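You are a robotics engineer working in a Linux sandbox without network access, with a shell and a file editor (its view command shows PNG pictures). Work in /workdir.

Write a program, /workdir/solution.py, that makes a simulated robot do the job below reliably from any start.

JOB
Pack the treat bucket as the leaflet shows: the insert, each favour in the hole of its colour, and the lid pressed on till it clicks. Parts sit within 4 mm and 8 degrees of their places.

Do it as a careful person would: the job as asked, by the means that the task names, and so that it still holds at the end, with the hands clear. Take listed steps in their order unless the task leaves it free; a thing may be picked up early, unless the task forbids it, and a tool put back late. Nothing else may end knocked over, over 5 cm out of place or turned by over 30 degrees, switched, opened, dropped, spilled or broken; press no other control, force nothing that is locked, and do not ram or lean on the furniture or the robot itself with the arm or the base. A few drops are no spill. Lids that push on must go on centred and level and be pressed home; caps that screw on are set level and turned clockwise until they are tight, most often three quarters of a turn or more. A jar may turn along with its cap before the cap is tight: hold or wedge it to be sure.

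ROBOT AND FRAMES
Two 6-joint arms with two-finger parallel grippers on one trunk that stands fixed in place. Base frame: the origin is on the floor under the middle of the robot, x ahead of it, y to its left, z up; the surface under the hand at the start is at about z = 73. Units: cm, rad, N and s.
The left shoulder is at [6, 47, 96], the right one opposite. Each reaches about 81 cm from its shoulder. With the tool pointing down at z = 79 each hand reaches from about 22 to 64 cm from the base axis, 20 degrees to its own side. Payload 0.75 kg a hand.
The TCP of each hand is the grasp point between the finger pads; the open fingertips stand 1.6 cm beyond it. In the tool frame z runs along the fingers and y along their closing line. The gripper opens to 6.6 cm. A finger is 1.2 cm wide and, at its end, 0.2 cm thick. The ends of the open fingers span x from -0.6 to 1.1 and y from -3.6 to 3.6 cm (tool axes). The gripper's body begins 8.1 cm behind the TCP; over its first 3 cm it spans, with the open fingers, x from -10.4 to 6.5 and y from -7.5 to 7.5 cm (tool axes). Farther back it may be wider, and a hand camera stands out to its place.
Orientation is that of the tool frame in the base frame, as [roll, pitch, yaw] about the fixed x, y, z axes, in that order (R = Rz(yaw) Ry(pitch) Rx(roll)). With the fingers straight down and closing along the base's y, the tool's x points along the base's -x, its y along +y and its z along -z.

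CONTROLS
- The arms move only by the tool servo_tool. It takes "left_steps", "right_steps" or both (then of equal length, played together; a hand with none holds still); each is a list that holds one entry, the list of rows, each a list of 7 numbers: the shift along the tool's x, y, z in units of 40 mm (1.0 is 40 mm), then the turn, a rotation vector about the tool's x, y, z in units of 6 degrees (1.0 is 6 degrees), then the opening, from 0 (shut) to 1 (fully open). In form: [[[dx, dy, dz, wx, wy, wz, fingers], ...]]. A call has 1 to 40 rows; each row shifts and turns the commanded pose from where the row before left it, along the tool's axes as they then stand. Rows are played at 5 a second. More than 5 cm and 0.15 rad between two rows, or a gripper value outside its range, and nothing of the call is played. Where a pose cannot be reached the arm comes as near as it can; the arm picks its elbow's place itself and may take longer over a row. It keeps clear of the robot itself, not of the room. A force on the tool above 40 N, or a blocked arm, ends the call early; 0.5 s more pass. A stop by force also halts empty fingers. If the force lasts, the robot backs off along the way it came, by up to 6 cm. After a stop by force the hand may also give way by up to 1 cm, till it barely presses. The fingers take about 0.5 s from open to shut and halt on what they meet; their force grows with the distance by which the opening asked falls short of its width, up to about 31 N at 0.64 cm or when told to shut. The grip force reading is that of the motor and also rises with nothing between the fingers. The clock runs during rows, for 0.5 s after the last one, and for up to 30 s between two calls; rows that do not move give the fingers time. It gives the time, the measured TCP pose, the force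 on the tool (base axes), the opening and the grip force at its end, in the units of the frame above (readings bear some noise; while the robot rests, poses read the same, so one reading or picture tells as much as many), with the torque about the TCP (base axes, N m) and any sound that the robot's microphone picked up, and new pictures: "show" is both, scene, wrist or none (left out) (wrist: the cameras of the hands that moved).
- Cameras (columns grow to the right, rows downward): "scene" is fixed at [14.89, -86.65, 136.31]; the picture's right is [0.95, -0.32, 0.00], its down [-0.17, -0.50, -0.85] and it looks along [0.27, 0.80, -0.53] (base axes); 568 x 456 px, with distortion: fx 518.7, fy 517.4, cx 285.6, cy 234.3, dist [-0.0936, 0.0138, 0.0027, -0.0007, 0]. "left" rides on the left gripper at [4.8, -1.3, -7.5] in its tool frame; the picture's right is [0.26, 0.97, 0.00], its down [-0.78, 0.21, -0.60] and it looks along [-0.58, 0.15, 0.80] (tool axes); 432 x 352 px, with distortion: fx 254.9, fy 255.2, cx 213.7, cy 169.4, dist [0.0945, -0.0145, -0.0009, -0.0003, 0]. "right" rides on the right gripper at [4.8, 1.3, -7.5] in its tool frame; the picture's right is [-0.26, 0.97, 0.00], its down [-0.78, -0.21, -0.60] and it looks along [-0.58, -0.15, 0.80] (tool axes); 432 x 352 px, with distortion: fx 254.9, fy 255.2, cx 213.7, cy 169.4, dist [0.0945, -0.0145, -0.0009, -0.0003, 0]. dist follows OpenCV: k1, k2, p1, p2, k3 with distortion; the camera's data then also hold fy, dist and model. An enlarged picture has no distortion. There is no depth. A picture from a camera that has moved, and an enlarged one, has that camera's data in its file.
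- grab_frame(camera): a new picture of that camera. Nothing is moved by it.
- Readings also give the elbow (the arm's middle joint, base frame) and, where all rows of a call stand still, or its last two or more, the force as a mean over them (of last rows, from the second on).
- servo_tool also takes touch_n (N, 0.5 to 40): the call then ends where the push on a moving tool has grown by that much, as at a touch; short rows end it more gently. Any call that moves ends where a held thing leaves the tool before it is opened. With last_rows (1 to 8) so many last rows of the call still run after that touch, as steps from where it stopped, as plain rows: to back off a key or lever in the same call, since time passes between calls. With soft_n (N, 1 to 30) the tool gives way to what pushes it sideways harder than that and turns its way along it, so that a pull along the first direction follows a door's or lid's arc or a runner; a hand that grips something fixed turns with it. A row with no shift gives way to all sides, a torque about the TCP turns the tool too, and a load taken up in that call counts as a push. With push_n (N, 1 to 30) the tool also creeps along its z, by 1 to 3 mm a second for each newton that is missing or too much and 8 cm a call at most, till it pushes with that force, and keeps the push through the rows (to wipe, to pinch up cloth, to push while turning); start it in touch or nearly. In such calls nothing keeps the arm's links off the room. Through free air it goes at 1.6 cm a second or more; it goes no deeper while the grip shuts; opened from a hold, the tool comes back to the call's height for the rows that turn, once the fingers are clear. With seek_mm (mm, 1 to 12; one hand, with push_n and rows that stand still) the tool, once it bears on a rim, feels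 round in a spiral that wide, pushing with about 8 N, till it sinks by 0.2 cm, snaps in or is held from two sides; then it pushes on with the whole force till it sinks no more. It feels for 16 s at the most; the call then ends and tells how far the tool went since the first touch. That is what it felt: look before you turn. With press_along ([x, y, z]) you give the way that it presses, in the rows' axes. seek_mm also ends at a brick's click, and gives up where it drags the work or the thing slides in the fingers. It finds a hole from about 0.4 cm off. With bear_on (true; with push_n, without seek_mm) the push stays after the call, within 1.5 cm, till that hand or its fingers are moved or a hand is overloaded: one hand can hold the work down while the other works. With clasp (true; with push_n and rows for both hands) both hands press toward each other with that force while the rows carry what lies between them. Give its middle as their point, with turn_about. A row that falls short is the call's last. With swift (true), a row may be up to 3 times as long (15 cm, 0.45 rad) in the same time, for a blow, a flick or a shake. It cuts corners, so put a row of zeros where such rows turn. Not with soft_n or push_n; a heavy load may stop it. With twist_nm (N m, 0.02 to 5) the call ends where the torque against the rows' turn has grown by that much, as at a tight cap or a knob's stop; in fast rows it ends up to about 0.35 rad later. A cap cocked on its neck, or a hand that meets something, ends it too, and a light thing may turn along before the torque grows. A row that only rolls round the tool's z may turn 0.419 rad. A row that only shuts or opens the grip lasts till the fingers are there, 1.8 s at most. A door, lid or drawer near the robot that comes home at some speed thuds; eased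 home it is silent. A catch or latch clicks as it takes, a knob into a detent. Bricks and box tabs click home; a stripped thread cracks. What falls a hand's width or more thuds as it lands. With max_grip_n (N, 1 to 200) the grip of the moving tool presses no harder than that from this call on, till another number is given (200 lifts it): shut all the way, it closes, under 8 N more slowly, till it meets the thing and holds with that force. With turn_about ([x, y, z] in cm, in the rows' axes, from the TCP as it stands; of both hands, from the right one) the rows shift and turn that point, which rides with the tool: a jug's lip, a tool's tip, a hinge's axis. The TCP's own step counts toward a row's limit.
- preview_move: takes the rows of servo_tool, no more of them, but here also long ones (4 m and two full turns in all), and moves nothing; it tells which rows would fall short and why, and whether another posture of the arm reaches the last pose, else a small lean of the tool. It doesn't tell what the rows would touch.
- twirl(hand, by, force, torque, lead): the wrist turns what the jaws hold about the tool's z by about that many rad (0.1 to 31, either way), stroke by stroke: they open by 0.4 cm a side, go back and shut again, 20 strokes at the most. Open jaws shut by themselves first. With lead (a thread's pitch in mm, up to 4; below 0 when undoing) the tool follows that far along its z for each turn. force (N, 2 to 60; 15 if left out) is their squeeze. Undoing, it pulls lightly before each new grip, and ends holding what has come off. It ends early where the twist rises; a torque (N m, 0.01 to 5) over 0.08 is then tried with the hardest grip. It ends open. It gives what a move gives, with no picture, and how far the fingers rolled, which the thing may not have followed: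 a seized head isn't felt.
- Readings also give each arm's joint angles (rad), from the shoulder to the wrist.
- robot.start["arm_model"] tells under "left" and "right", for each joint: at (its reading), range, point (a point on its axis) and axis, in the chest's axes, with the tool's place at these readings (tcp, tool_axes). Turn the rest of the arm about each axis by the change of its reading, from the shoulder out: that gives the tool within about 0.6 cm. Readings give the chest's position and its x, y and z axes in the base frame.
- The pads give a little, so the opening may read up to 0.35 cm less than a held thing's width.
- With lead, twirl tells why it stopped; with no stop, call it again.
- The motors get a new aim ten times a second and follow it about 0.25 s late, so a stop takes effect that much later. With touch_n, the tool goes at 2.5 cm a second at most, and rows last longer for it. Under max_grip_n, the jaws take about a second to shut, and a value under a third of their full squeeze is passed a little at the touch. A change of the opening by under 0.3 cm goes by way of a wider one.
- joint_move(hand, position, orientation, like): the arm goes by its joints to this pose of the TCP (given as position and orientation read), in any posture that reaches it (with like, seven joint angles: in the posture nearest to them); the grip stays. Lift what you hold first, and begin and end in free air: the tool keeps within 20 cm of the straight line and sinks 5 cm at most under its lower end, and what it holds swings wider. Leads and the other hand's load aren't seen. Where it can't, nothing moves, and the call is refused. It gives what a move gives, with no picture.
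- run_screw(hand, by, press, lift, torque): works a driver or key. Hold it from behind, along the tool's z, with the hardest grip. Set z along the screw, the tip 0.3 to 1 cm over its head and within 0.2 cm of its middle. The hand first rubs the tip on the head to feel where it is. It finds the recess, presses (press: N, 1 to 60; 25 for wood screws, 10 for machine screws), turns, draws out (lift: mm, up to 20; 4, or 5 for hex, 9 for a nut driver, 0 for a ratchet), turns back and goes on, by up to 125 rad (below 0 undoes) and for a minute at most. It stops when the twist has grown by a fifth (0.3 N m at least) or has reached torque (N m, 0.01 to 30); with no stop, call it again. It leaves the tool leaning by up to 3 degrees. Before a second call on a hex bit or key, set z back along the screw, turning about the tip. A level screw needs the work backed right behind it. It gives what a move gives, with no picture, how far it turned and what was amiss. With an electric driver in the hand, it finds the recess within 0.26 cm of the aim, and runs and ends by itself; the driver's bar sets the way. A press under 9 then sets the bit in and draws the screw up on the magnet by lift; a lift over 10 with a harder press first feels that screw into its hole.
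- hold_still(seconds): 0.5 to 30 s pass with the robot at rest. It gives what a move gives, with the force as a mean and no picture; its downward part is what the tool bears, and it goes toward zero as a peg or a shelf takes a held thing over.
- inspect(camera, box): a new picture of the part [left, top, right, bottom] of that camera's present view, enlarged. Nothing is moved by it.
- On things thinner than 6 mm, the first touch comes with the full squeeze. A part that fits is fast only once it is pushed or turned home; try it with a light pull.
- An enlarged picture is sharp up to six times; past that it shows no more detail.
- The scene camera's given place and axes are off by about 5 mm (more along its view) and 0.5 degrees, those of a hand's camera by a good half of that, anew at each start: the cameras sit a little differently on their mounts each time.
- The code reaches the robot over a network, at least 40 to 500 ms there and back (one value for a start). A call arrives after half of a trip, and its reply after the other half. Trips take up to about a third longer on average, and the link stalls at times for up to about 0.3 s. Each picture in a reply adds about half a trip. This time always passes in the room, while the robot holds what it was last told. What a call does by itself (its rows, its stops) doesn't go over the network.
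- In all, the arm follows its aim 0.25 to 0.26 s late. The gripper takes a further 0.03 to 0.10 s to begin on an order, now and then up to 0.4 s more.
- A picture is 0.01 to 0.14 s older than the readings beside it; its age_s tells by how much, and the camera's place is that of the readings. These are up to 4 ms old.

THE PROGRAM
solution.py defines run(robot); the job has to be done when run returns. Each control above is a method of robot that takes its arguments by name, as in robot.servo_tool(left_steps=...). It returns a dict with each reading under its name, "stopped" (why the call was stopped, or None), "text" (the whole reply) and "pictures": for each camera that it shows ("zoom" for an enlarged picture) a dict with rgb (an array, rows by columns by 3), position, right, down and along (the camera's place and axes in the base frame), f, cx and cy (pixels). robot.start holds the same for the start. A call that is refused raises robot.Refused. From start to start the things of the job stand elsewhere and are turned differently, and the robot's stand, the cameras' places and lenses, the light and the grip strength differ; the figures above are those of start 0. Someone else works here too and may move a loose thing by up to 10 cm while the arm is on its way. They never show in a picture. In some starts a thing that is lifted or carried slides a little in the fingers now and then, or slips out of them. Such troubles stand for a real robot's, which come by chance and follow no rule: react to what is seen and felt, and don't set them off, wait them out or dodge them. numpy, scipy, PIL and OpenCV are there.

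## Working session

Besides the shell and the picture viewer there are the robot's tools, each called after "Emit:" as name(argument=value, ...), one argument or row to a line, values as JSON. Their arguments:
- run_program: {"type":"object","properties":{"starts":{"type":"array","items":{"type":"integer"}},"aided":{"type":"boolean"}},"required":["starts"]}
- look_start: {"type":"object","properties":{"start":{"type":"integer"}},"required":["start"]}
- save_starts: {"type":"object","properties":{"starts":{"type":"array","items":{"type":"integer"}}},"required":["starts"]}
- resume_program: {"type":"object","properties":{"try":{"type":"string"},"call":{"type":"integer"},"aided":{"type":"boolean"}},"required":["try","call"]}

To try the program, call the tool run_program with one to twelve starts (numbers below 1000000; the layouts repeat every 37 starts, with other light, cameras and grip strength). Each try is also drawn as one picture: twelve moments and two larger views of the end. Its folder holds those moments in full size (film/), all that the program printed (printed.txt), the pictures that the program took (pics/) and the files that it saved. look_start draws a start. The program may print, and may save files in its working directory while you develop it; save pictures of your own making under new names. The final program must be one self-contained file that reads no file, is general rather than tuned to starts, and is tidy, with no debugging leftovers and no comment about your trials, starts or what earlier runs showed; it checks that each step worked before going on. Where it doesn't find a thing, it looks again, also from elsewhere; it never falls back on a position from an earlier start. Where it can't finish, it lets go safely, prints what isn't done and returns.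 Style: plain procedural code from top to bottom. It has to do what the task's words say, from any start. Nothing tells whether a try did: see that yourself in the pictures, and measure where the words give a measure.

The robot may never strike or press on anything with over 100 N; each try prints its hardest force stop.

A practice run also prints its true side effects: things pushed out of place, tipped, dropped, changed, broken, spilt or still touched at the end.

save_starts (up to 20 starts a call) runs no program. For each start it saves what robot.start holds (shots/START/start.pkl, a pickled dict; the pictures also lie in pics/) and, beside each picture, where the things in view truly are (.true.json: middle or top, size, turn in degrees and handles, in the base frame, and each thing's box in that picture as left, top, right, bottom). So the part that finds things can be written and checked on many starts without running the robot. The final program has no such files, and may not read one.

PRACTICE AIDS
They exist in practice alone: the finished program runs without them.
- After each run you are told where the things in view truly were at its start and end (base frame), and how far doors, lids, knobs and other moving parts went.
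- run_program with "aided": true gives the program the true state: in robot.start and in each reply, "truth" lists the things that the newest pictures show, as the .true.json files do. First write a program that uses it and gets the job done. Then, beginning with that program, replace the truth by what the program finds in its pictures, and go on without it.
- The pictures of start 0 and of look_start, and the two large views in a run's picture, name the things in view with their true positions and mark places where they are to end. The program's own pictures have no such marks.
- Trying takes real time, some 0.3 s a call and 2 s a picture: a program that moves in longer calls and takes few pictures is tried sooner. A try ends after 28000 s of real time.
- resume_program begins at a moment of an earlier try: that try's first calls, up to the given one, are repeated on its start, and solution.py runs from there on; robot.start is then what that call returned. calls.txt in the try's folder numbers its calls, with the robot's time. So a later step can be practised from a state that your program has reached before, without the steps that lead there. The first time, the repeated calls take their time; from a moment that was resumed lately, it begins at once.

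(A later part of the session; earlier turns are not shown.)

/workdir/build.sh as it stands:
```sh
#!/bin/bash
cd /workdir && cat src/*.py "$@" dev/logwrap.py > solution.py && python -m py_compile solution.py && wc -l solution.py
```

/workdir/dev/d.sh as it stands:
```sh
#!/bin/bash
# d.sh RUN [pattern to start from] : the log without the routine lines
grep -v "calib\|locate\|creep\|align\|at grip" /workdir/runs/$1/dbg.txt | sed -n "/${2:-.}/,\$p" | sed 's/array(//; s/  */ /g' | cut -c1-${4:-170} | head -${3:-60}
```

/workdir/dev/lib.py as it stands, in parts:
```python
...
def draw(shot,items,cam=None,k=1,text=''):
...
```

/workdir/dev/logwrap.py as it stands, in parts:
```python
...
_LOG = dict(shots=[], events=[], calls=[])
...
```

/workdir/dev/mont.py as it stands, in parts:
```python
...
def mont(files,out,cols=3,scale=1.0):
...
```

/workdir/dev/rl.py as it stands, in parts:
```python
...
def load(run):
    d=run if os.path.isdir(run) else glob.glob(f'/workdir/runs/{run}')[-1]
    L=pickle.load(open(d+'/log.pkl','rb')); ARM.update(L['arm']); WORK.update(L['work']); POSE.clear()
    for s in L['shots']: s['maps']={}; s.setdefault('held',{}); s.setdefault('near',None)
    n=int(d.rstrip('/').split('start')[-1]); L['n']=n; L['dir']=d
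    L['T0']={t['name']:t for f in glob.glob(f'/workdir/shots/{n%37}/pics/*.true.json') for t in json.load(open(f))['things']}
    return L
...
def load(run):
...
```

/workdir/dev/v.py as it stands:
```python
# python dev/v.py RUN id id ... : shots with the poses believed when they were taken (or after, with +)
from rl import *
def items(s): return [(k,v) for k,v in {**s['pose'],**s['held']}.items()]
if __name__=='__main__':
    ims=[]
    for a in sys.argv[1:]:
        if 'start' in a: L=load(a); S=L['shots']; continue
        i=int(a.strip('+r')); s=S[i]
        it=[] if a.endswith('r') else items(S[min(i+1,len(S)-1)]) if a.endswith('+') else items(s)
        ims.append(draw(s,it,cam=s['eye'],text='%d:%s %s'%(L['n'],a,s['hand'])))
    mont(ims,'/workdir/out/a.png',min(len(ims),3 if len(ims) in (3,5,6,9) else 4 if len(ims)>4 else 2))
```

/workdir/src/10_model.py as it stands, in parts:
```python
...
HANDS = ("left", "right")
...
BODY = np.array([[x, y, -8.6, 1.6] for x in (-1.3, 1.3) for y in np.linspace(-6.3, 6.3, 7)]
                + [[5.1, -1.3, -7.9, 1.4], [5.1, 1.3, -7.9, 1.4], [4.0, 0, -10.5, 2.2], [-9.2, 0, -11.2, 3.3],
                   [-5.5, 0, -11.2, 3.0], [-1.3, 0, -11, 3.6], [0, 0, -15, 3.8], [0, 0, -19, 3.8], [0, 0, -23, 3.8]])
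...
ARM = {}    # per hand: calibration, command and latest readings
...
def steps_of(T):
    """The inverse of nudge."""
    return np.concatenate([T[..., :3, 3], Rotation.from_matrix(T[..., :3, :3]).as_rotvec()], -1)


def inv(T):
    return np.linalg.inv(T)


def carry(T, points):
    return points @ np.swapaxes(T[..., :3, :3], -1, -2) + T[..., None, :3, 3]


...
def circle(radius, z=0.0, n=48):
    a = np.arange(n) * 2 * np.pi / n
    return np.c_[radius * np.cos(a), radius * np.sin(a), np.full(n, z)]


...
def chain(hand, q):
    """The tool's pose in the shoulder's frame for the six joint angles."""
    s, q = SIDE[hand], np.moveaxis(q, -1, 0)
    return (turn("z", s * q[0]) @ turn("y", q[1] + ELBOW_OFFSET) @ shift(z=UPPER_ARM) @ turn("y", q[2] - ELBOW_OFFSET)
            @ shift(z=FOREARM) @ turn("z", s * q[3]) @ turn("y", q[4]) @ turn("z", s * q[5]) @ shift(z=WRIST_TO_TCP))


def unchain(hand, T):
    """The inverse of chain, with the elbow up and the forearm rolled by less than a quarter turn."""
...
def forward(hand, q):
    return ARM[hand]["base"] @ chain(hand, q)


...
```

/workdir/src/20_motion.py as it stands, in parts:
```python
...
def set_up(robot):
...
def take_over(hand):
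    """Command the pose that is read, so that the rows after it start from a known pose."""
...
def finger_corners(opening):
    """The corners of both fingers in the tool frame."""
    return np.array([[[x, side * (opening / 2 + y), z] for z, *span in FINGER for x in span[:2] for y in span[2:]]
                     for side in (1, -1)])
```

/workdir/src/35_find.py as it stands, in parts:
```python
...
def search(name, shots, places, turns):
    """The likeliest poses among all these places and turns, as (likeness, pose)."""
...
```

```bash
cd /workdir; export OMP_NUM_THREADS=1; python - <<'E'
import sys; sys.path.insert(0,'/workdir/dev')
from rl import *
L=load('012_start2')
for i in [226]:
    n,k,r=L['calls'][i]
    print([x for x in r]); print(r['text'][:1500].split('truth')[0]); print(np.array(k['left_steps'][0]))
# any reply texts with unusual lines
import re,collections
C=collections.Counter()
for d in glob.glob('/workdir/runs/01[012]*'):
    L=pickle.load(open(d+'/log.pkl','rb'))
    for n,k,r in L['calls']:
        for key in r: C[key]+=1
print(C)
E
```

```text
['stopped', 'text', 'time', 'left_position', 'left_orientation', 'left_wrist_force', 'left_torque', 'left_grip_width', 'left_gripper_force', 'left_joint angles', 'left_elbow', 'left hand out of reach, approached as far as the arm can', 'right_position', 'right_orientation', 'right_wrist_force', 'right_torque', 'right_grip_width', 'right_gripper_force', 'right_joint angles', 'right_elbow', "left joints allow a turn about the tool's z of", 'chest position', 'chest axes', 'truth']
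time: 433.1
left_position: [47.64, 15.82, 91.28]
left_orientation: [2.93, 0.869, 2.218]
left_wrist_force: [6.8, -4.3, -5.6]
left_torque: [-0.16, -0.1, -0.03]
left_grip_width: 3.74
left_gripper_force: 0.0
left_joint angles: [0.639, 0.269, 0.0, 2.009, -0.333, -0.024, 0.152]
left_elbow: [17.01, 38.82, 123.3]
left hand out of reach, approached as far as the arm can: row 10 (row 10: the arm can't take that pose from this posture; short by 0.8 cm and 0.017 rad)
right_position: [29.34, -44.21, 107.26]
right_orientation: [-3.133, 0.4, -2.038]
right_wrist_force: [0.8, 0.6, -0.3]
right_torque: [-0.03, -0.03, -0.02]
right_grip_width: 4.47
right_gripper_force: 0.1
right_joint angles: [-0.202, -0.525, 0.0, 2.072, 0.384, 1.482, -1.318]
right_elbow: [-3.71, -45.0, 124.9]
left joints allow a turn about the tool's z of: [4.363, -2.967]
chest position: [-0.01, 0.0, 95.99]
chest axes: [[1.0, 0.0, 0.0], [0.0, 1.0, 0.0], [0.0, 0.0, 1.0]]
[[-0.37  0.02 -0.08 -0.07 -0.09 -0.19  0.57]
 [-0.53 -0.03 -0.12 -0.    0.    0.    0.57]
 [-0.11  0.89 -0.07 -0.6   0.49  0.27  0.57]
 [-0.01  0.83 -0.09 -0.51  0.56  0.28  0.57]
 [ 0.03  0.82 -0.12 -0.45  0.59  0.24  0.57]
 [ 0.08  0.8  -0.15 -0.38  0.61  0.21  0.57]
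 [ 0.13  0.77 -0.18 -0.3   0.62  0.18  0.57]
 [ 0.18  0.74 -0.22 -0.23  0.62  0.15  0.57]
 [ 0.22  0.7  -0.25 -0.15  0.62  0.13  0.57]
 [ 0.26  0.66 -0.29 -0.06  0.6   0.11  0.57]
 [ 0.31  0.61 -0.33  0.02  0.58  0.09  0.57]
 [ 0.35  0.55 -0.37  0.11  0.54  0.08  0.57]
 [ 0.38  0.48 -0.42  0.19  0.49  0.08  0.57]
 [ 0.41  0.4  -0.47  0.27  0.43  0.08  0.57]
 [ 0.44  0.31 -0.52  0.35  0.35  0.1   0.57]
 [ 0.46  0.21 -0.58  0.43  0.25  0.12  0.57]
 [ 0.47  0.09 -0.64  0.5   0.14  0.17  0.57]
 [ 0.46 -0.06 -0.69  0.56  0.    0.23  0.57]
 [ 0.4  -0.21 -0.71  0.57 -0.15  0.3   0.57]
 [ 0.32 -0.36 -0.71  0.54 -0.29  0.39  0.57]
 [ 0.21 -0.48 -0.67  0.48 -0.4   0.48  0.57]
 [ 0.08 -0.51 -0.54  0.37 -0.43  0.5   0.57]
 [-0.01 -0.35 -0.31  0.2  -0.29  0.35  0.57]
 [-0.03 -0.22 -0.17  0.11 -0.18  0.22  0.57]
 [-0.03 -0.15 -0.12  0.07 -0.13  0.16  0.57]]
Counter({'stopped': 4845, 'text': 4845, 'truth': 4845, 'time': 3796, 'left_position': 3796, 'left_orientation': 3796, 'left_wrist_force': 3796, 'left_torque': 3796, 'left_grip_width': 3796, 'left_gripper_force': 3796, 'left_joint angles': 3796, 'left_elbow': 3796, 'right_position': 3796, 'right_orientation': 3796, 'right_wrist_force': 3796, 'right_torque': 3796, 'right_grip_width': 3796, 'right_gripper_force': 3796, 'right_joint angles': 3796, 'right_elbow': 3796, 'chest position': 3796, 'chest axes': 3796, "right joints allow a turn about the tool's z of": 2291, "left joints allow a turn about the tool's z of": 1471, 'left_mean force': 329, 'right_mean force': 329, '1.03 times; it has an f, cx and cy of its own': 303, 'stops so far': 136, '1.98 times; it has an f, cx and cy of its own': 39, '2.63 times; it has an f, cx and cy of its own': 26, '2.56 times; it has an f, cx and cy of its own': 15, 'left hand out of reach, approached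 as far as the arm can': 14, '2.79 times; it has an f, cx and cy of its own': 13, '2.65 times; it has an f, cx and cy of its own': 10, '3.11 times; it has an f, cx and cy of its own': 10, '1.59 times; it has an f, cx and cy of its own': 10, '3.03 times; it has an f, cx and cy of its own': 10, '2.52 times; it has an f, cx and cy of its own': 10, '1.73 times; it has an f, cx and cy of its own': 10, '1.54 times; it has an f, cx and cy of its own': 9, '3.18 times; it has an f, cx and cy of its own': 9, '2.54 times; it has an f, cx and cy of its own': 9, '3.09 times; it has an f, cx and cy of its own': 8, '3.01 times; it has an f, cx and cy of its own': 8, '2.77 times; it has an f, cx and cy of its own': 8, '1.53 times; it has an f, cx and cy of its own': 8, '2.11 times; it has an f, cx and cy of its own': 8, '1.94 times; it has an f, cx and cy of its own': 7, '2.61 times; it has an f, cx and cy of its own': 7, '2.50 times; it has an f, cx and cy of its own': 7, '1.65 times; it has an f, cx and cy of its own': 7, '2.18 times; it has an f, cx and cy of its own': 7, '2.71 times; it has an f, cx and cy of its own': 7, '3.07 times; it has an f, cx and cy of its own': 7, '1.62 times; it has an f, cx and cy of its own': 7, '2.21 times; it has an f, cx and cy of its own': 6, '2.93 times; it has an f, cx and cy of its own': 6, '3.27 times; it has an f, cx and cy of its own': 6, '2.78 times; it has an f, cx and cy of its own': 6, '1.88 times; it has an f, cx and cy of its own': 6, '1.51 times; it has an f, cx and cy of its own': 6, '2.97 times; it has an f, cx and cy of its own': 6, '3.17 times; it has an f, cx and cy of its own': 6, '2.58 times; it has an f, cx and cy of its own': 6, '1.28 times; it has an f, cx and cy of its own': 6, '2.59 times; it has an f, cx and cy of its own':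 5, '1.47 times; it has an f, cx and cy of its own': 5, '2.95 times; it has an f, cx and cy of its own': 5, '2.98 times; it has an f, cx and cy of its own': 5, '2.89 times; it has an f, cx and cy of its own': 5, '2.26 times; it has an f, cx and cy of its own': 5, '2.69 times; it has an f, cx and cy of its own': 5, '3.15 times; it has an f, cx and cy of its own': 5, '3.25 times; it has an f, cx and cy of its own': 5, '2.80 times; it has an f, cx and cy of its own': 5, '3.10 times; it has an f, cx and cy of its own': 5, '3.05 times; it has an f, cx and cy of its own': 5, '2.85 times; it has an f, cx and cy of its own': 5, '1.60 times; it has an f, cx and cy of its own': 5, '1.39 times; it has an f, cx and cy of its own': 5, '2.86 times; it has an f, cx and cy of its own': 4, '2.57 times; it has an f, cx and cy of its own': 4, '1.52 times; it has an f, cx and cy of its own': 4, '2.60 times; it has an f, cx and cy of its own': 4, '2.96 times; it has an f, cx and cy of its own': 4, '1.93 times; it has an f, cx and cy of its own': 4, '3.22 times; it has an f, cx and cy of its own': 4, '3.13 times; it has an f, cx and cy of its own': 4, '2.91 times; it has an f, cx and cy of its own': 4, '1.72 times; it has an f, cx and cy of its own': 4, '2.00 times; it has an f, cx and cy of its own': 4, '3.00 times; it has an f, cx and cy of its own': 4, '3.28 times; it has an f, cx and cy of its own': 4, '1.26 times; it has an f, cx and cy of its own': 4, '3.20 times; it has an f, cx and cy of its own': 4, '1.87 times; it has an f, cx and cy of its own': 4, '1.89 times; it has an f, cx and cy of its own': 4, '3.04 times; it has an f, cx and cy of its own': 4, '1.38 times; it has an f, cx and cy of its own': 4, '1.97 times; it has an f, cx and cy of its own': 4, '1.86 times; it has an f, cx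 and cy of its own': 3, '2.99 times; it has an f, cx and cy of its own': 3, '1.80 times; it has an f, cx and cy of its own': 3, '2.67 times; it has an f, cx and cy of its own': 3, '1.46 times; it has an f, cx and cy of its own': 3, '3.23 times; it has an f, cx and cy of its own': 3, '2.55 times; it has an f, cx and cy of its own': 3, '2.81 times; it has an f, cx and cy of its own': 3, '2.23 times; it has an f, cx and cy of its own': 3, '2.27 times; it has an f, cx and cy of its own': 3, '2.38 times; it has an f, cx and cy of its own': 3, '1.77 times; it has an f, cx and cy of its own': 3, '2.08 times; it has an f, cx and cy of its own': 3, '1.90 times; it has an f, cx and cy of its own': 3, '1.76 times; it has an f, cx and cy of its own': 3, '1.67 times; it has an f, cx and cy of its own': 3, '3.12 times; it has an f, cx and cy of its own': 3, '2.66 times; it has an f, cx and cy of its own': 3, '1.99 times; it has an f, cx and cy of its own': 3, 'heard': 3, '2.14 times; it has an f, cx and cy of its own': 3, '1.41 times; it has an f, cx and cy of its own': 3, '1.30 times; it has an f, cx and cy of its own': 3, '2.73 times; it has an f, cx and cy of its own': 3, '2.53 times; it has an f, cx and cy of its own': 3, '2.76 times; it has an f, cx and cy of its own': 3, '1.37 times; it has an f, cx and cy of its own': 3, '2.34 times; it has an f, cx and cy of its own': 3, '2.29 times; it has an f, cx and cy of its own': 3, '1.96 times; it has an f, cx and cy of its own': 3, '3.40 times; it has an f, cx and cy of its own': 2, '2.16 times; it has an f, cx and cy of its own': 2, '1.57 times; it has an f, cx and cy of its own': 2, '1.04 times; it has an f, cx and cy of its own': 2, '2.13 times; it has an f, cx and cy of its own': 2, '2.87 times; it has an f, cx and cy of its own':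 2, '3.06 times; it has an f, cx and cy of its own': 2, '2.72 times; it has an f, cx and cy of its own': 2, '2.88 times; it has an f, cx and cy of its own': 2, '2.37 times; it has an f, cx and cy of its own': 2, '2.47 times; it has an f, cx and cy of its own': 2, '3.02 times; it has an f, cx and cy of its own': 2, '2.49 times; it has an f, cx and cy of its own': 2, '2.90 times; it has an f, cx and cy of its own': 2, '3.14 times; it has an f, cx and cy of its own': 2, '1.83 times; it has an f, cx and cy of its own': 2, '3.16 times; it has an f, cx and cy of its own': 2, '4.05 times; it has an f, cx and cy of its own': 2, '2.68 times; it has an f, cx and cy of its own': 2, '2.84 times; it has an f, cx and cy of its own': 2, '2.41 times; it has an f, cx and cy of its own': 2, '2.92 times; it has an f, cx and cy of its own': 2, '2.32 times; it has an f, cx and cy of its own': 2, '1.55 times; it has an f, cx and cy of its own': 2, '2.20 times; it has an f, cx and cy of its own': 2, '4.14 times; it has an f, cx and cy of its own': 2, '1.09 times; it has an f, cx and cy of its own': 2, '4.15 times; it has an f, cx and cy of its own': 2, '2.31 times; it has an f, cx and cy of its own': 2, '2.62 times; it has an f, cx and cy of its own': 2, '3.57 times; it has an f, cx and cy of its own': 2, '2.17 times; it has an f, cx and cy of its own': 2, '2.02 times; it has an f, cx and cy of its own': 2, '2.46 times; it has an f, cx and cy of its own': 2, '2.10 times; it has an f, cx and cy of its own': 2, 'stopped in row 4 (left hand)': 2, '1.91 times; it has an f, cx and cy of its own': 2, 'stopped in row 3 (left hand)': 2, '3.51 times; it has an f, cx and cy of its own': 2, '2.70 times; it has an f, cx and cy of its own': 2, '1.82 times; it has an f, cx and cy of its own': 2, '2.75 times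; it has an f, cx and cy of its own': 2, '1.79 times; it has an f, cx and cy of its own': 2, '2.12 times; it has an f, cx and cy of its own': 2, '3.32 times; it has an f, cx and cy of its own': 2, '2.40 times; it has an f, cx and cy of its own': 2, '3.26 times; it has an f, cx and cy of its own': 2, '2.35 times; it has an f, cx and cy of its own': 1, '1.85 times; it has an f, cx and cy of its own': 1, '2.33 times; it has an f, cx and cy of its own': 1, '2.51 times; it has an f, cx and cy of its own': 1, '2.22 times; it has an f, cx and cy of its own': 1, '1.14 times; it has an f, cx and cy of its own': 1, '1.29 times; it has an f, cx and cy of its own': 1, '1.34 times; it has an f, cx and cy of its own': 1, '2.39 times; it has an f, cx and cy of its own': 1, '2.04 times; it has an f, cx and cy of its own': 1, '1.35 times; it has an f, cx and cy of its own': 1, '5.10 times; it has an f, cx and cy of its own': 1, '3.47 times; it has an f, cx and cy of its own': 1, '4.22 times; it has an f, cx and cy of its own': 1, '4.24 times; it has an f, cx and cy of its own': 1, '3.74 times; it has an f, cx and cy of its own': 1, '4.80 times; it has an f, cx and cy of its own': 1, '3.61 times; it has an f, cx and cy of its own': 1, '3.63 times; it has an f, cx and cy of its own': 1, '3.73 times; it has an f, cx and cy of its own': 1, '4.10 times; it has an f, cx and cy of its own': 1, '3.33 times; it has an f, cx and cy of its own': 1, '1.49 times; it has an f, cx and cy of its own': 1, '4.87 times; it has an f, cx and cy of its own': 1, '1.43 times; it has an f, cx and cy of its own': 1, '3.71 times; it has an f, cx and cy of its own': 1, 'stopped in row 5 (left hand)': 1, '4.03 times; it has an f, cx and cy of its own': 1, '3.19 times; it has an f, cx and cy of its own': 1, '2.30 times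; it has an f, cx and cy of its own': 1, '1.27 times; it has an f, cx and cy of its own': 1, '3.31 times; it has an f, cx and cy of its own': 1, '1.45 times; it has an f, cx and cy of its own': 1, '4.07 times; it has an f, cx and cy of its own': 1, '3.99 times; it has an f, cx and cy of its own': 1, '4.29 times; it has an f, cx and cy of its own': 1, '4.59 times; it has an f, cx and cy of its own': 1, '4.49 times; it has an f, cx and cy of its own': 1, '1.50 times; it has an f, cx and cy of its own': 1, '3.92 times; it has an f, cx and cy of its own': 1, '4.00 times; it has an f, cx and cy of its own': 1, '2.19 times; it has an f, cx and cy of its own': 1, '1.40 times; it has an f, cx and cy of its own': 1, '1.22 times; it has an f, cx and cy of its own': 1, '2.45 times; it has an f, cx and cy of its own': 1, '1.70 times; it has an f, cx and cy of its own': 1, 'stopped in row 1 (right hand)': 1, '3.87 times; it has an f, cx and cy of its own': 1, '3.97 times; it has an f, cx and cy of its own': 1, '3.69 times; it has an f, cx and cy of its own': 1, '3.38 times; it has an f, cx and cy of its own': 1, '4.27 times; it has an f, cx and cy of its own': 1, '4.40 times; it has an f, cx and cy of its own': 1, '4.81 times; it has an f, cx and cy of its own': 1, '3.43 times; it has an f, cx and cy of its own': 1, '3.52 times; it has an f, cx and cy of its own': 1, '1.68 times; it has an f, cx and cy of its own': 1, '3.85 times; it has an f, cx and cy of its own': 1, '2.01 times; it has an f, cx and cy of its own': 1, '1.23 times; it has an f, cx and cy of its own': 1, '1.25 times; it has an f, cx and cy of its own': 1, '4.04 times; it has an f, cx and cy of its own': 1, '3.67 times; it has an f, cx and cy of its own': 1, '2.82 times; it has an f, cx and cy of its own': 1, '4.19 times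; it has an f, cx and cy of its own': 1, '3.91 times; it has an f, cx and cy of its own': 1, '3.21 times; it has an f, cx and cy of its own': 1, '1.95 times; it has an f, cx and cy of its own': 1, '1.92 times; it has an f, cx and cy of its own': 1, '1.71 times; it has an f, cx and cy of its own': 1, '1.42 times; it has an f, cx and cy of its own': 1, '1.74 times; it has an f, cx and cy of its own': 1, '2.03 times; it has an f, cx and cy of its own': 1, 'stopped in row 6 (left hand)': 1, 'stopped in row 2 (left hand)': 1, '1.78 times; it has an f, cx and cy of its own': 1, '3.30 times; it has an f, cx and cy of its own': 1, '2.48 times; it has an f, cx and cy of its own': 1, '2.64 times; it has an f, cx and cy of its own': 1, '1.32 times; it has an f, cx and cy of its own': 1, '2.07 times; it has an f, cx and cy of its own': 1, '1.58 times; it has an f, cx and cy of its own': 1})
```

```bash
cd /workdir; export OMP_NUM_THREADS=1; python - <<'E'
import sys; sys.path.insert(0,'/workdir/dev')
from rl import *
for d in sorted(glob.glob('/workdir/runs/01[012]*')):
    L=pickle.load(open(d+'/log.pkl','rb')); prev={}
    for i,(n,k,r) in enumerate(L['calls']):
        for h in HANDS:
            if h+'_position' not in r: continue
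            q=np.array(r[h+'_joint angles'])
            for key in r:
                if 'out of reach' in key and h in key: print(d[-11:],i,len(k[h+'_steps'][0]),str(r[key])[:110],q)
            if h in prev and prev[h][5]*q[5]<0: print(d[-11:],i,'crossed',prev[h],q)
            prev[h]=q
E
```

```text
012_start14 95 crossed [ 1.19  0.51  0.    1.49  1.55  0.09 -1.56] [ 1.2   0.77  0.    1.55 -0.32 -0.35  0.29]
012_start14 109 crossed [ 1.17  0.74  0.    1.54 -0.6  -0.35  0.55] [-0.47 -0.38  0.    2.07  0.76  1.66 -1.82]
/012_start2 191 crossed [0.17 0.68 0.   1.54 0.34 0.92 1.58] [ 1.22  0.53  0.    1.56 -0.28 -0.26  0.26]
/012_start2 196 1 row 1 (row 1: the arm would meet the robot's body; short by 0.5 cm and 0.017 rad) [ 1.22  0.87  0.    1.57 -0.12 -0.62  0.1 ]
/012_start2 198 1 row 1 (row 1: the arm would meet the robot's body; short by 0.5 cm and 0.017 rad) [ 1.22  0.88  0.    1.57 -0.12 -0.62  0.1 ]
/012_start2 199 1 row 1 (row 1: the arm would meet the robot's body; short by 0.3 cm and 0.017 rad) [ 1.22  0.88  0.    1.57 -0.12 -0.62  0.1 ]
/012_start2 226 25 row 10 (row 10: the arm can't take that pose from this posture; short by 0.8 cm and 0.017 rad) [ 0.64  0.27  0.    2.01 -0.33 -0.02  0.15]
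/012_start2 266 24 row 1 (row 1: the arm can't take that pose from this posture; short by 3.9 cm and 0.07 rad) [ 0.64  0.26  0.    2.   -0.36 -0.02  0.17]
/012_start2 296 25 row 1 (row 1: the arm can't take that pose from this posture; short by 4.0 cm and 0.07 rad) [ 0.64  0.28  0.    1.98 -0.36 -0.01  0.18]
/012_start2 302 24 row 1 (row 1: the arm can't take that pose from this posture; short by 4.0 cm and 0.087 rad) [ 0.63  0.29  0.    1.96 -0.38 -0.01  0.19]
/012_start2 330 20 row 6 (row 6: joint 2 at its end (1 is at the shoulder); short by 2.5 cm and 0.017 rad) [ 0.68  1.22  0.    0.44 -0.53  0.52  0.39]
/012_start2 330 crossed [ 0.63  0.29  0.    1.96 -0.35 -0.01  0.18] [ 0.68  1.22  0.    0.44 -0.53  0.52  0.39]
/012_start2 332 40 row 1 (row 1: joint 2 at its end (1 is at the shoulder); short by 4.4 cm and 0.122 rad) [ 0.68  1.23  0.    0.43 -0.52  0.52  0.38]
/012_start2 335 40 row 1 (row 1: joint 2 at its end (1 is at the shoulder); short by 2.2 cm and 0.07 rad) [ 0.69  1.23  0.    0.48 -0.62  0.48  0.45]
/012_start2 338 40 row 1 (row 1: joint 2 at its end (1 is at the shoulder); short by 4.0 cm and 0.035 rad) [ 0.7   1.23  0.    0.52 -0.64  0.46  0.45]
012_start27 461 4 row 1 (row 1: the arm is stretched; short by 0.4 cm and 0.052 rad) [ 1.07  0.98  0.    0.1  -0.01  1.98  0.06]
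012_start27 469 9 row 1 (row 1: joint 3, 5 at its end (1 is at the shoulder); short by 0.6 cm and 0.017 rad) [ 1.02  0.92  0.    0.1  -0.    2.16  0.01]
012_start27 474 21 row 3 (row 3: joint 3, 5 at its end (1 is at the shoulder); short by 2.7 cm and 0.035 rad) [ 0.93  0.8   0.    0.08  0.03  2.16 -0.09]
/012_start9 481 crossed [ 1.15  0.36  0.    1.79 -1.18  0.06  1.21] [ 1.14  0.67  0.    1.84  0.26 -0.37 -0.21]
/012_start9 494 crossed [ 1.14  0.64  0.    1.84  0.29 -0.36 -0.24] [ 1.32  0.46  0.    1.11 -0.11  1.38  1.37]
```

```bash
cd /workdir; export OMP_NUM_THREADS=1; python - <<'E'
import pickle
s=pickle.load(open('shots/0/start.pkl','rb'))
print(s['arm_model']['left']['range'])
E
cat > dev/exp5.py <<'E'

def run(robot):
    set_up(robot); rng=np.random.default_rng(1); res=[]
    hand='left'; take_over(hand)
    start=ARM[hand]['command']; q0=unchain(hand,start)
    while len(res)<500:
        q=rng.uniform([0.7,-0.2,0.8,-1.2,0.3,-2.5],[1.75,1.15,2.5,1.2,1.9,2.5])
        if rng.random()<0.4: q[4]=rng.uniform(0.3,0.7)
        T=forward(hand,q); w=T[:3,3]-20*T[:3,2]
        if not(74<T[2,3]<112 and 8<min(w[0],T[0,3])<30 and T[2,2]<-0.2): continue
        mid=q.copy(); mid[0]=0.3
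        path=np.vstack([np.linspace(q0,mid,12)[1:],np.linspace(mid,q,29)[1:]]); last=start; rows=[]
        for P in chain(hand,path):
            st=steps_of(inv(last)@P); last=P; rows.append([*(st[:3]/4).tolist(),*(np.degrees(st[3:])/6).tolist(),1.0])
        try: r=robot.preview_move(left_steps=[rows]); txt=r['text']
        except robot.Refused as e: txt='REF '+str(e)
        res.append((path,txt))
    _LOG['res']=res
E
./build.sh dev/exp5.py
```

```text
[[-3.05433, 3.05433], [-1.81514, 1.22173], [0.0, 0.0], [0.03491, 3.10669], [-3.05433, 3.05433], [-1.8326, 2.19911], [-3.05433, 3.05433]]
1375 solution.py
```

Emit:
run_program(
  starts=[0],
  aided=true,
)

```text
start 0: the program ran to its end; ended at 56 s after 501 calls; force stops 0; side effects: none; picture: runs/013_start0/film.png
truly, at the start (base frame, cm): treat bucket middle [38.1, -13.7, 81.1], turned -103.0 degrees; card insert middle [38.7, 13.1, 79.9], turned 176.0 degrees; bubble tube middle [51.7, 2.7, 79.8], turned -91.0 degrees; sweet tube middle [43.9, 27.4, 79.3], turned -140.0 degrees; crayon box middle [59.3, 13.8, 79.1], turned -108.0 degrees; jelly bean box middle [51.8, 8.5, 79.5], turned -91.0 degrees; glow stick middle [52.0, 20.1, 80.0], turned -91.0 degrees; bucket lid middle [43.1, -36.6, 75.8], turned 103.0 degrees; bucket kit board middle [49.0, -12.5, 73.4], turned -91.0 degrees; winding peg middle [46.5, 62.2, 76.1], turned -90.0 degrees; winding peg middle [46.5, 57.8, 76.1], turned -90.0 degrees; leaflet middle [67.3, -12.8, 87.2], turned -91.0 degrees; favour holder middle [51.9, 14.6, 74.5], turned -91.0 degrees
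truly, at the end (base frame, cm): treat bucket middle [38.1, -13.7, 81.1], turned -103.0 degrees; card insert middle [38.7, 13.1, 79.9], turned 176.0 degrees; bubble tube middle [51.7, 2.7, 79.8], turned -91.0 degrees; sweet tube middle [43.9, 27.4, 79.3], turned -140.0 degrees; crayon box middle [59.3, 13.8, 79.1], turned -108.0 degrees; jelly bean box middle [51.8, 8.5, 79.5], turned -91.0 degrees; glow stick middle [52.0, 20.1, 80.0], turned -91.0 degrees; bucket lid middle [43.1, -36.6, 75.8], turned 103.0 degrees; bucket kit board middle [49.0, -12.5, 73.4], turned -91.0 degrees; winding peg middle [46.5, 62.2, 76.1], turned -90.0 degrees; winding peg middle [46.5, 57.8, 76.1], turned -90.0 degrees; leaflet middle [67.3, -12.8, 87.2], turned -91.0 degrees; favour holder middle [51.9, 14.6, 74.5], turned -91.0 degrees
```

```bash
cd /workdir; export OMP_NUM_THREADS=1; cat > dev/t17.py <<'E'
from rl import *
import re,collections
L=load('013_start0'); R=L['res']
print(collections.Counter(re.sub(r'[-\d.]+','#',t)[:140] for p,t in R).most_common(6))
print([t for p,t in R if 'body' in t][0][:500])
E
python dev/t17.py
```

```text
[('every row is in reach', 356), ("left hand would fall short: row #, #, #, # (row #: the arm would meet the robot's body; short by # cm and # rad; no clear posture reaches th", 15), ("left hand would fall short: row #, #, #, #, #, # (row #: the arm would meet the robot's body; short by # cm and # rad; no clear posture reac", 12), ("left hand would fall short: row #, # (row #: the arm would meet the robot's body; short by # cm and # rad; no clear posture reaches the last", 10), ('left hand would fall short: row #, #, #, #, #, #, #, #, #, #, #, #, #, #, #, #, #, #, #, #, #, #, #, #, #, #, #, #, # (row #: the arm would ', 10), ("left hand would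 fall short: row #, #, #, #, # (row #: the arm would meet the robot's body; short by # cm and # rad; no clear posture reaches", 9)]
left hand would fall short: row 36, 37, 38, 39 (row 36: the arm would meet the robot's body; short by 0.4 cm and 0.0 rad; no clear posture reaches the last pose from here)
```

```bash
cd /workdir; export OMP_NUM_THREADS=1; cat > dev/t17.py <<'E'
from rl import *
import re,collections
L=load('013_start0'); R=L['res']; h='left'
bad=[];good=[]
for p,t in R:
    m=re.search(r'\(row (\d+): ([^;]*);',t)
    if m is None: good.append(p[-1]) if 'every' in t else None
    elif 'body' in m.group(2):
        i=int(m.group(1))-1; bad.append(p[i]); good.append(p[max(i-1,0)])
    else: print(m.group(2),end=';')
def pts(q):
    T=forward(h,np.array(q)); return T[:,:3,3],T[:,:3,3]-20*T[:,:3,2],T
im=np.full((600,1200,3),255,np.uint8)
for Q,c in ((good,(0,180,0)),(bad,(0,0,255))):
    tcp,w,T=pts(Q)
    for a,b in zip(tcp,w):
        m=min([a,b,(a+b)/2],key=lambda p:p[0])
        cv2.circle(im,(int(m[0]*15+50),int(600-(m[2]-70)*10)),3,c,-1)
        cv2.circle(im,(int(m[0]*15+650),int(300-m[1]*6)),3,c,-1)
for x in range(0,35,5): cv2.putText(im,str(x),(x*15+50,595),0,.4,(0,0,0)); cv2.putText(im,str(x),(x*15+650,595),0,.4,(0,0,0))
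for z in range(70,130,10): cv2.putText(im,str(z),(0,600-(z-70)*10),0,.4,(0,0,0))
for y in range(-40,50,10): cv2.putText(im,str(y),(600,300-y*6),0,.4,(0,0,0))
cv2.imwrite('out/a.png',im); print(len(good),len(bad))
pickle.dump((good,bad),open('out/body.pkl','wb'))
E
python dev/t17.py
```

```text
the arm would meet the other arm;the arm would meet the other arm;the arm would meet the other arm;the arm would meet the other arm;the arm would meet the other arm;the arm would meet the other arm;the arm would meet the other arm;the arm would meet the other arm;the arm would meet the other arm;the arm would meet the other arm;the arm would meet the other arm;the arm would meet the other arm;the arm would meet the other arm;the arm would meet the other arm;the arm would meet the other arm;the arm would meet the other arm;the arm would meet the other arm;the arm would meet the other arm;the arm would meet the other arm;the arm would meet the other arm;the arm would meet the other arm;the arm would meet the other arm;the arm would meet the other arm;the arm would meet the other arm;the arm would meet the other arm;the arm would meet the other arm;the arm would meet the other arm;the arm would meet the other arm;the arm would meet the other arm;the arm would meet the other arm;the arm would meet the other arm;the arm would meet the other arm;468 112
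```

View /workdir/out/a.png

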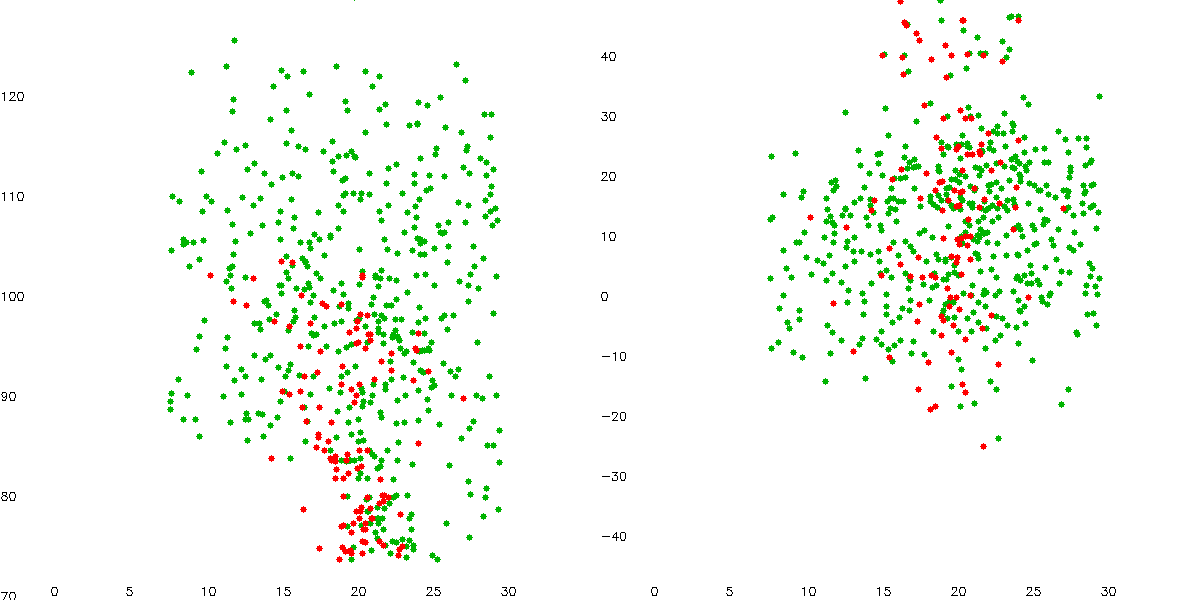

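```bash
cd /workdir; export OMP_NUM_THREADS=1; cat > dev/t17.py <<'E'
from rl import *
L=load('013_start0'); h='left'
good,bad=pickle.load(open('out/body.pkl','rb'))
B=np.vstack([BODY,np.c_[finger_corners(6.6).reshape(-1,3),np.zeros(40)]])
def P(Q): return carry(forward(h,np.array(Q)),B[:,:3])
G,D=P(good),P(bad)
def gap(p,X,Z): return (np.hypot(np.maximum(p[...,0]-X,0),np.maximum(p[...,2]-Z,0))-B[:,3]).min(-1)
def gap2(p,X,Z): return (np.maximum(p[...,0]-X,p[...,2]-Z)-B[:,3]).min(-1)
out=[]
for X in np.arange(10,20,0.5):
  for Z in np.arange(80,100,0.5):
    g,d=gap2(G,X,Z),gap2(D,X,Z); out.append((np.std(d),X,Z,np.percentile(d,[0,5,50,95,100]),np.percentile(g,[0,5,20])))
for o in sorted(out,key=lambda o:o[0])[:4]: print(o)
for X,Z in((15,86.9),(16,90),(17,92)):
    d=gap2(D,X,Z); print(X,Z,np.percentile(d,[0,5,50,95,100]))
    i=np.argsort(-d)[:4]; print(forward(h,np.array(bad)[i])[:,:3,3],np.array(bad)[i])
E
python dev/t17.py
```

```text
(np.float64(0.9836959400260633), np.float64(11.5), np.float64(80.0), array([2.38, 3.76, 5.03, 6.13, 9.36]), array([2.41, 4.91, 6.18]))
(np.float64(0.9836959400260633), np.float64(12.0), np.float64(80.5), array([1.88, 3.26, 4.53, 5.63, 8.86]), array([1.91, 4.41, 5.68]))
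(np.float64(0.9836959400260633), np.float64(12.5), np.float64(81.0), array([1.38, 2.76, 4.03, 5.13, 8.36]), array([1.41, 3.91, 5.18]))
(np.float64(0.9836959400260633), np.float64(13.0), np.float64(81.5), array([0.88, 2.26, 3.53, 4.63, 7.86]), array([0.91, 3.41, 4.68]))
15 86.9 [-2.73 -1.49  1.07  2.42  2.71]
[[ 21.18  40.89  80.24]
 [ 19.76  37.08  83.94]
 [ 21.05  30.28  77.61]
 [ 21.04 -15.48  75.74]] [[ 0.42  0.56  2.16 -0.03  1.44  1.78]
 [ 0.71  0.58  2.08 -0.07  1.68 -2.29]
 [ 0.49  0.61  2.09  0.41  1.3   1.84]
 [ 1.14  1.08  1.05  1.08  0.8  -0.38]]
16 90 [-5.83 -3.32 -0.22  1.33  1.71]
[[ 21.18  40.89  80.24]
 [ 21.05  30.28  77.61]
 [ 21.04 -15.48  75.74]
 [ 19.54  -3.5   82.12]] [[ 0.42  0.56  2.16 -0.03  1.44  1.78]
 [ 0.49  0.61  2.09  0.41  1.3   1.84]
 [ 1.14  1.08  1.05  1.08  0.8  -0.38]
 [ 1.06  0.98  0.98  0.71  1.55  0.72]]
17 92 [-7.83 -4.61 -1.38  0.33  0.71]
[[ 21.18  40.89  80.24]
 [ 21.05  30.28  77.61]
 [ 21.04 -15.48  75.74]
 [ 19.54  -3.5   82.12]] [[ 0.42  0.56  2.16 -0.03  1.44  1.78]
 [ 0.49  0.61  2.09  0.41  1.3   1.84]
 [ 1.14  1.08  1.05  1.08  0.8  -0.38]
 [ 1.06  0.98  0.98  0.71  1.55  0.72]]
```

```bash
cd /workdir; export OMP_NUM_THREADS=1; grep -h "CHOOSE\|BLOCKED\|PUT F" runs/012_start14/dbg.txt | cut -c1-90 | awk '{printf "%s | ", $0} END {print ""}' | sed 's/array(//g; s/  */ /g'; dev/d.sh 012_start5 "CHOOSE bubble" 22 150; python dev/v.py 012_start5 63+ 64+ 65+ 66r 68+ 71+
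```

```text
[49 119s] CHOOSE insert 0.01 right True ([ 42.82, -22.08, 74.8 ]), 0) | [81 167s] CHOOSE crayon box 7.56 left False ([ 28.21, -14.89, 73.9 ]), 65) | [109 208s] CHOOSE crayon box 2.35 right True ([ 39.66, -18.74, 74.96]), -10) | [117 226s] CHOOSE crayon box 2.48 right True ([ 39.66, -18.74, 74.96]), -10) | [148 272s] BLOCKED 42 | [162 281s] BLOCKED 45 | [184 301s] CHOOSE sweet tube 5.98 left False ([32.29, -6.17, 73.9 ]), 15) | [213 344s] CHOOSE sweet tube 3.05 right True ([ 44.96, -17.89, 74.96]), -5) | [245 389s] BLOCKED 61 | [268 410s] CHOOSE bubble tube 6.30 right False ([39.44, -6.44, 73.9 ]), 30) | [295 447s] CHOOSE bubble tube 1.91 right True ([ 47.46, -22.73, 74.92]), 0) | [322 480s] BLOCKED 77 | [341 493s] BLOCKED 80 | [361 508s] BLOCKED 83 | [375 518s] BLOCKED 86 | [388 527s] BLOCKED 89 | [388 527s] PUT FAILED 2.06 | [404 539s] BLOCKED 94 | [427 560s] CHOOSE glow stick 5.86 left False ([33.13, -5.31, 73.9 ]), 10) | [456 602s] CHOOSE glow stick 0.38 right True ([ 43.6 , -26.62, 74.94]), 0) | [498 654s] CHOOSE jelly bean box 7.25 left False ([ 27.52, -15.6 , 73.9 ]), 40) | [511 674s] CHOOSE jelly bean box 7.61 left False ([ 26.05, -18.62, 73.9 ]), 45) | [536 710s] CHOOSE jelly bean box 1.69 right True ([ 38.65, -24.09, 74.96]), 0) | [544 727s] CHOOSE jelly bean box 1.70 right True ([ 38.65, -24.09, 74.96]), 0) | [551 738s] CHOOSE jelly bean box 1.69 right True ([ 38.65, -24.09, 74.96]), 0) | [558 750s] CHOOSE jelly bean box 1.70 right True ([ 38.65, -24.09, 74.96]), 0) | [587 783s] BLOCKED 135 | [603 794s] BLOCKED 138 | [619 805s] BLOCKED 141 | [634 816s] BLOCKED 144 | [657 836s] CHOOSE lid 1.79 right True ([ 42.82, -22.08, 87.6 ]), 0) | 
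[235 482s] CHOOSE bubble tube 5.27 right True ([ 34.75, -17.5 , 74.92]), -15)
[238 494s] sight right bubble tube 59 [0.08 0. 0.18] [-0.12 0.17 -0. ] [0.72]
[240 499s] watch left 60 [-0.38 0.42 0.01] 0.87
[242 501s] sight right bubble tube 61 [0.06 0.07 0.18] [-0.03 0.05 -0. ] [0.93]
[248 512s] gripped bubble tube 2.06 2.20 [ 0.23 -0.01 -0.72 -0. 0. 0. ]
[251 522s] watch left 62 [-0.37 0.61 0.05] 0.88
[253 525s] aim insert [ 0.01 -0.03 -0.07] [0. 0.15 0.1 ] 0.62 [0.08 0.08 0.11]
[253 525s] load bubble tube [63] [ 0.04 0.19 -0.2 ] [-0.64 -0.69 -0. ] 0.75 [0.02 0.02 0.06]
[258 530s] aim insert [ 0.01 -0.03 -0.08] [-0.06 -0.03 0.01] 0.90 [0.07 0.08 0.08]
[258 530s] load bubble tube [64, 65] [-0.1 0.05 -0.05] [ 0.16 -0.65 -0. ] 0.75 [0.01 0.01 0.06]
[273 547s] BLOCKED 66
[278 551s] aim insert [0.01 0.03 0.03] [-0.09 0.08 -0.05] 0.92 [0.07 0.08 0.08]
[278 551s] load bubble tube [67, 68] [-0.15 0.1 -0.04] [ 0.16 -1.1 -0. ] 0.76 [0.02 0.01 0.05]
[291 567s] BLOCKED 69
[296 571s] aim insert [ 0.03 -0.01 0.03] [-0.07 0. -0.02] 0.90 [0.07 0.08 0.09]
[296 571s] load bubble tube [70, 71] [-0.23 0.07 -0.02] [ 0.59 -1.27 0. ] 0.74 [0.02 0.01 0.06]
[310 587s] BLOCKED 72
[314 590s] aim insert [-0.05 0. -0.01] [-0.06 -0. -0.02] 0.94 [0.07 0.08 0.08]
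[314 590s] load bubble tube [73, 74] [-0.16 0.14 -0.09] [ 0.04 -1.42 -0. ] 0.61 [0.02 0.01 0.06]
[328 606s] BLOCKED 75
[332 609s] aim insert [-0. -0.01 -0.04] [-0.09 0.08 0.02] 0.90 [0.07 0.08 0.08]
[332 609s] load bubble tube [76, 77] [-0.28 0.14 -0.13] [ 0.58 -1.98 0. ] 0.57 [0.02 0.02 0.06]
```

View /workdir/out/a.png

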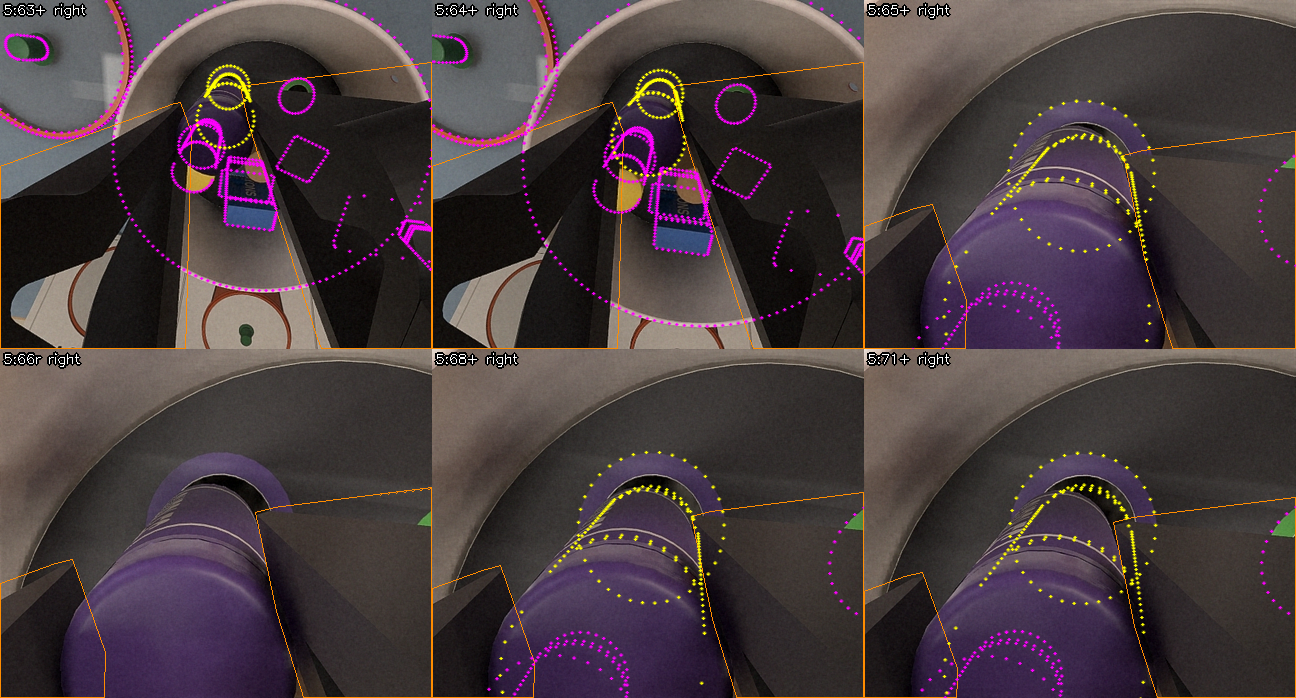

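```bash
cd /workdir; export OMP_NUM_THREADS=1; cat > dev/w.py <<'E'
# python dev/w.py RUN id ... : shot with grasp and poses as believed at the next shot (held thing re-posed with this shot's tool pose)
from rl import *
ims=[]
for a in sys.argv[1:]:
    if 'start' in a: L=load(a); S=L['shots']; continue
    i=int(a.strip('r')); s=S[i]; h=s['hand']
    nx=next(x for x in S[i+1:] if x['call']>s['call']+1)
    it=[] if a.endswith('r') else [('insert',nx['pose']['insert']),(s['holds'],forward(h,s['q']+ARM[h]['errors'][:6])@nx['grasp'])]
    ims.append(draw(s,it,cam=s['eye'],text='%d:%s %s'%(L['n'],a,s['hand'])))
mont(ims,'/workdir/out/a.png',min(len(ims),3 if len(ims) in (3,5,6,9) else 4 if len(ims)>4 else 2))
E
python dev/w.py 012_start14 76 77r 79 80r 134 135r 137 138r 41 42r 60 61r; dev/d.sh 012_start14 "^.295" 22 150 | grep "aim\|load\|BLOCK"; grep "^.3[012][0-9]" runs/012_start14/dbg.txt | grep "align\|creep" | head -14| cut -c1-130
```

```text
[311 472s] aim insert [-0.05 -0.07 0.03] [ 0.08 -0. -0.42] 0.95 [0.07 0.05 0.05]
[311 472s] load bubble tube [74] [-0.15 -0.01 -0.15] [ 0.06 -0.47 -0. ] 0.61 [0.02 0.02 0.04]
[314 474s] aim insert [-0.01 0.01 -0.01] [-0.22 -0.01 0.16] 0.96 [0.07 0.05 0.04]
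[314 474s] load bubble tube [75, 76] [ 0.02 -0.01 -0.03] [-0.14 0.25 0. ] 0.64 [0.01 0.01 0.04]
[322 480s] BLOCKED 77
[326 482s] aim insert [ 0.03 -0.02 0. ] [0.14 0.13 0.06] 0.98 [0.07 0.05 0.04]
[326 482s] load bubble tube [78, 79] [-0.18 -0.11 0.02] [ 1.28 -0.12 0. ] 0.61 [0.01 0.01 0.04]
[341 493s] BLOCKED 80
[344 494s] aim insert [-0.01 -0.03 -0.04] [-0.09 -0.02 0.02] 0.97 [0.07 0.05 0.04]
[344 494s] load bubble tube [81, 82] [-0.08 0.01 -0.01] [ 0.33 -0.29 0. ] 0.62 [0.01 0.01 0.04]
[361 508s] BLOCKED 83
[364 509s] aim insert [-0.03 0.05 0.02] [-0.15 0.02 -0.13] 0.97 [0.07 0.05 0.04]
[364 509s] load bubble tube [84, 85] [-0.15 0.01 0.04] [ 0.74 -0.66 0. ] 0.60 [0.01 0.01 0.04]
[375 518s] BLOCKED 86
[378 519s] aim insert [ 0.03 -0.03 -0.01] [-0.03 0.11 0.16] 0.97 [0.07 0.05 0.05]
[378 519s] load bubble tube [87, 88] [-0.13 -0.11 -0. ] [1.02 0.18 0. ] 0.60 [0.01 0.01 0.04]
[315 475s]   creep [-0.01 -0.08  0.64] [ 0.19 -0.05 -0.36] 0.60 [-0.2  0.   2.7]
[316 476s]   creep [ 0.04 -0.09  0.53] [ 0.26  0.03 -0.08] 0.60 [-0.9 -0.5  3. ]
[317 476s]   creep [0.07 0.08 0.38] [-0.04 -0.27  0.53] 0.60 [0.2 1.2 3.6]
[318 477s]   creep [ 0.04 -0.08  0.23] [ 0.16 -0.03  0.11] 0.60 [-1.7 -1.2  1. ]
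[319 478s]   creep [ 0.04 -0.14  0.11] [ 0.26  0.04 -0.18] 0.60 [-0.4 -0.5  2.7]
[320 479s]   creep [ 0.07 -0.05  0.05] [ 0.1  -0.11 -0.31] 0.51 [3.7 2.5 7.4]
[321 480s]   creep [ 0.2  -0.05  0.06] [-0.11 -0.14 -0.42] 0.35 [ 2.5  2.2 10. ]
[327 483s]   align [-0.18 -0.13  0.96] [ 1.03  0.05 -0.42]
[328 484s]   align [-0.11  0.09  0.91] [ 0.63 -0.12 -0.03]
[329 484s]   align [0.08 0.11 0.88] [ 0.3  -0.02 -0.05]
```

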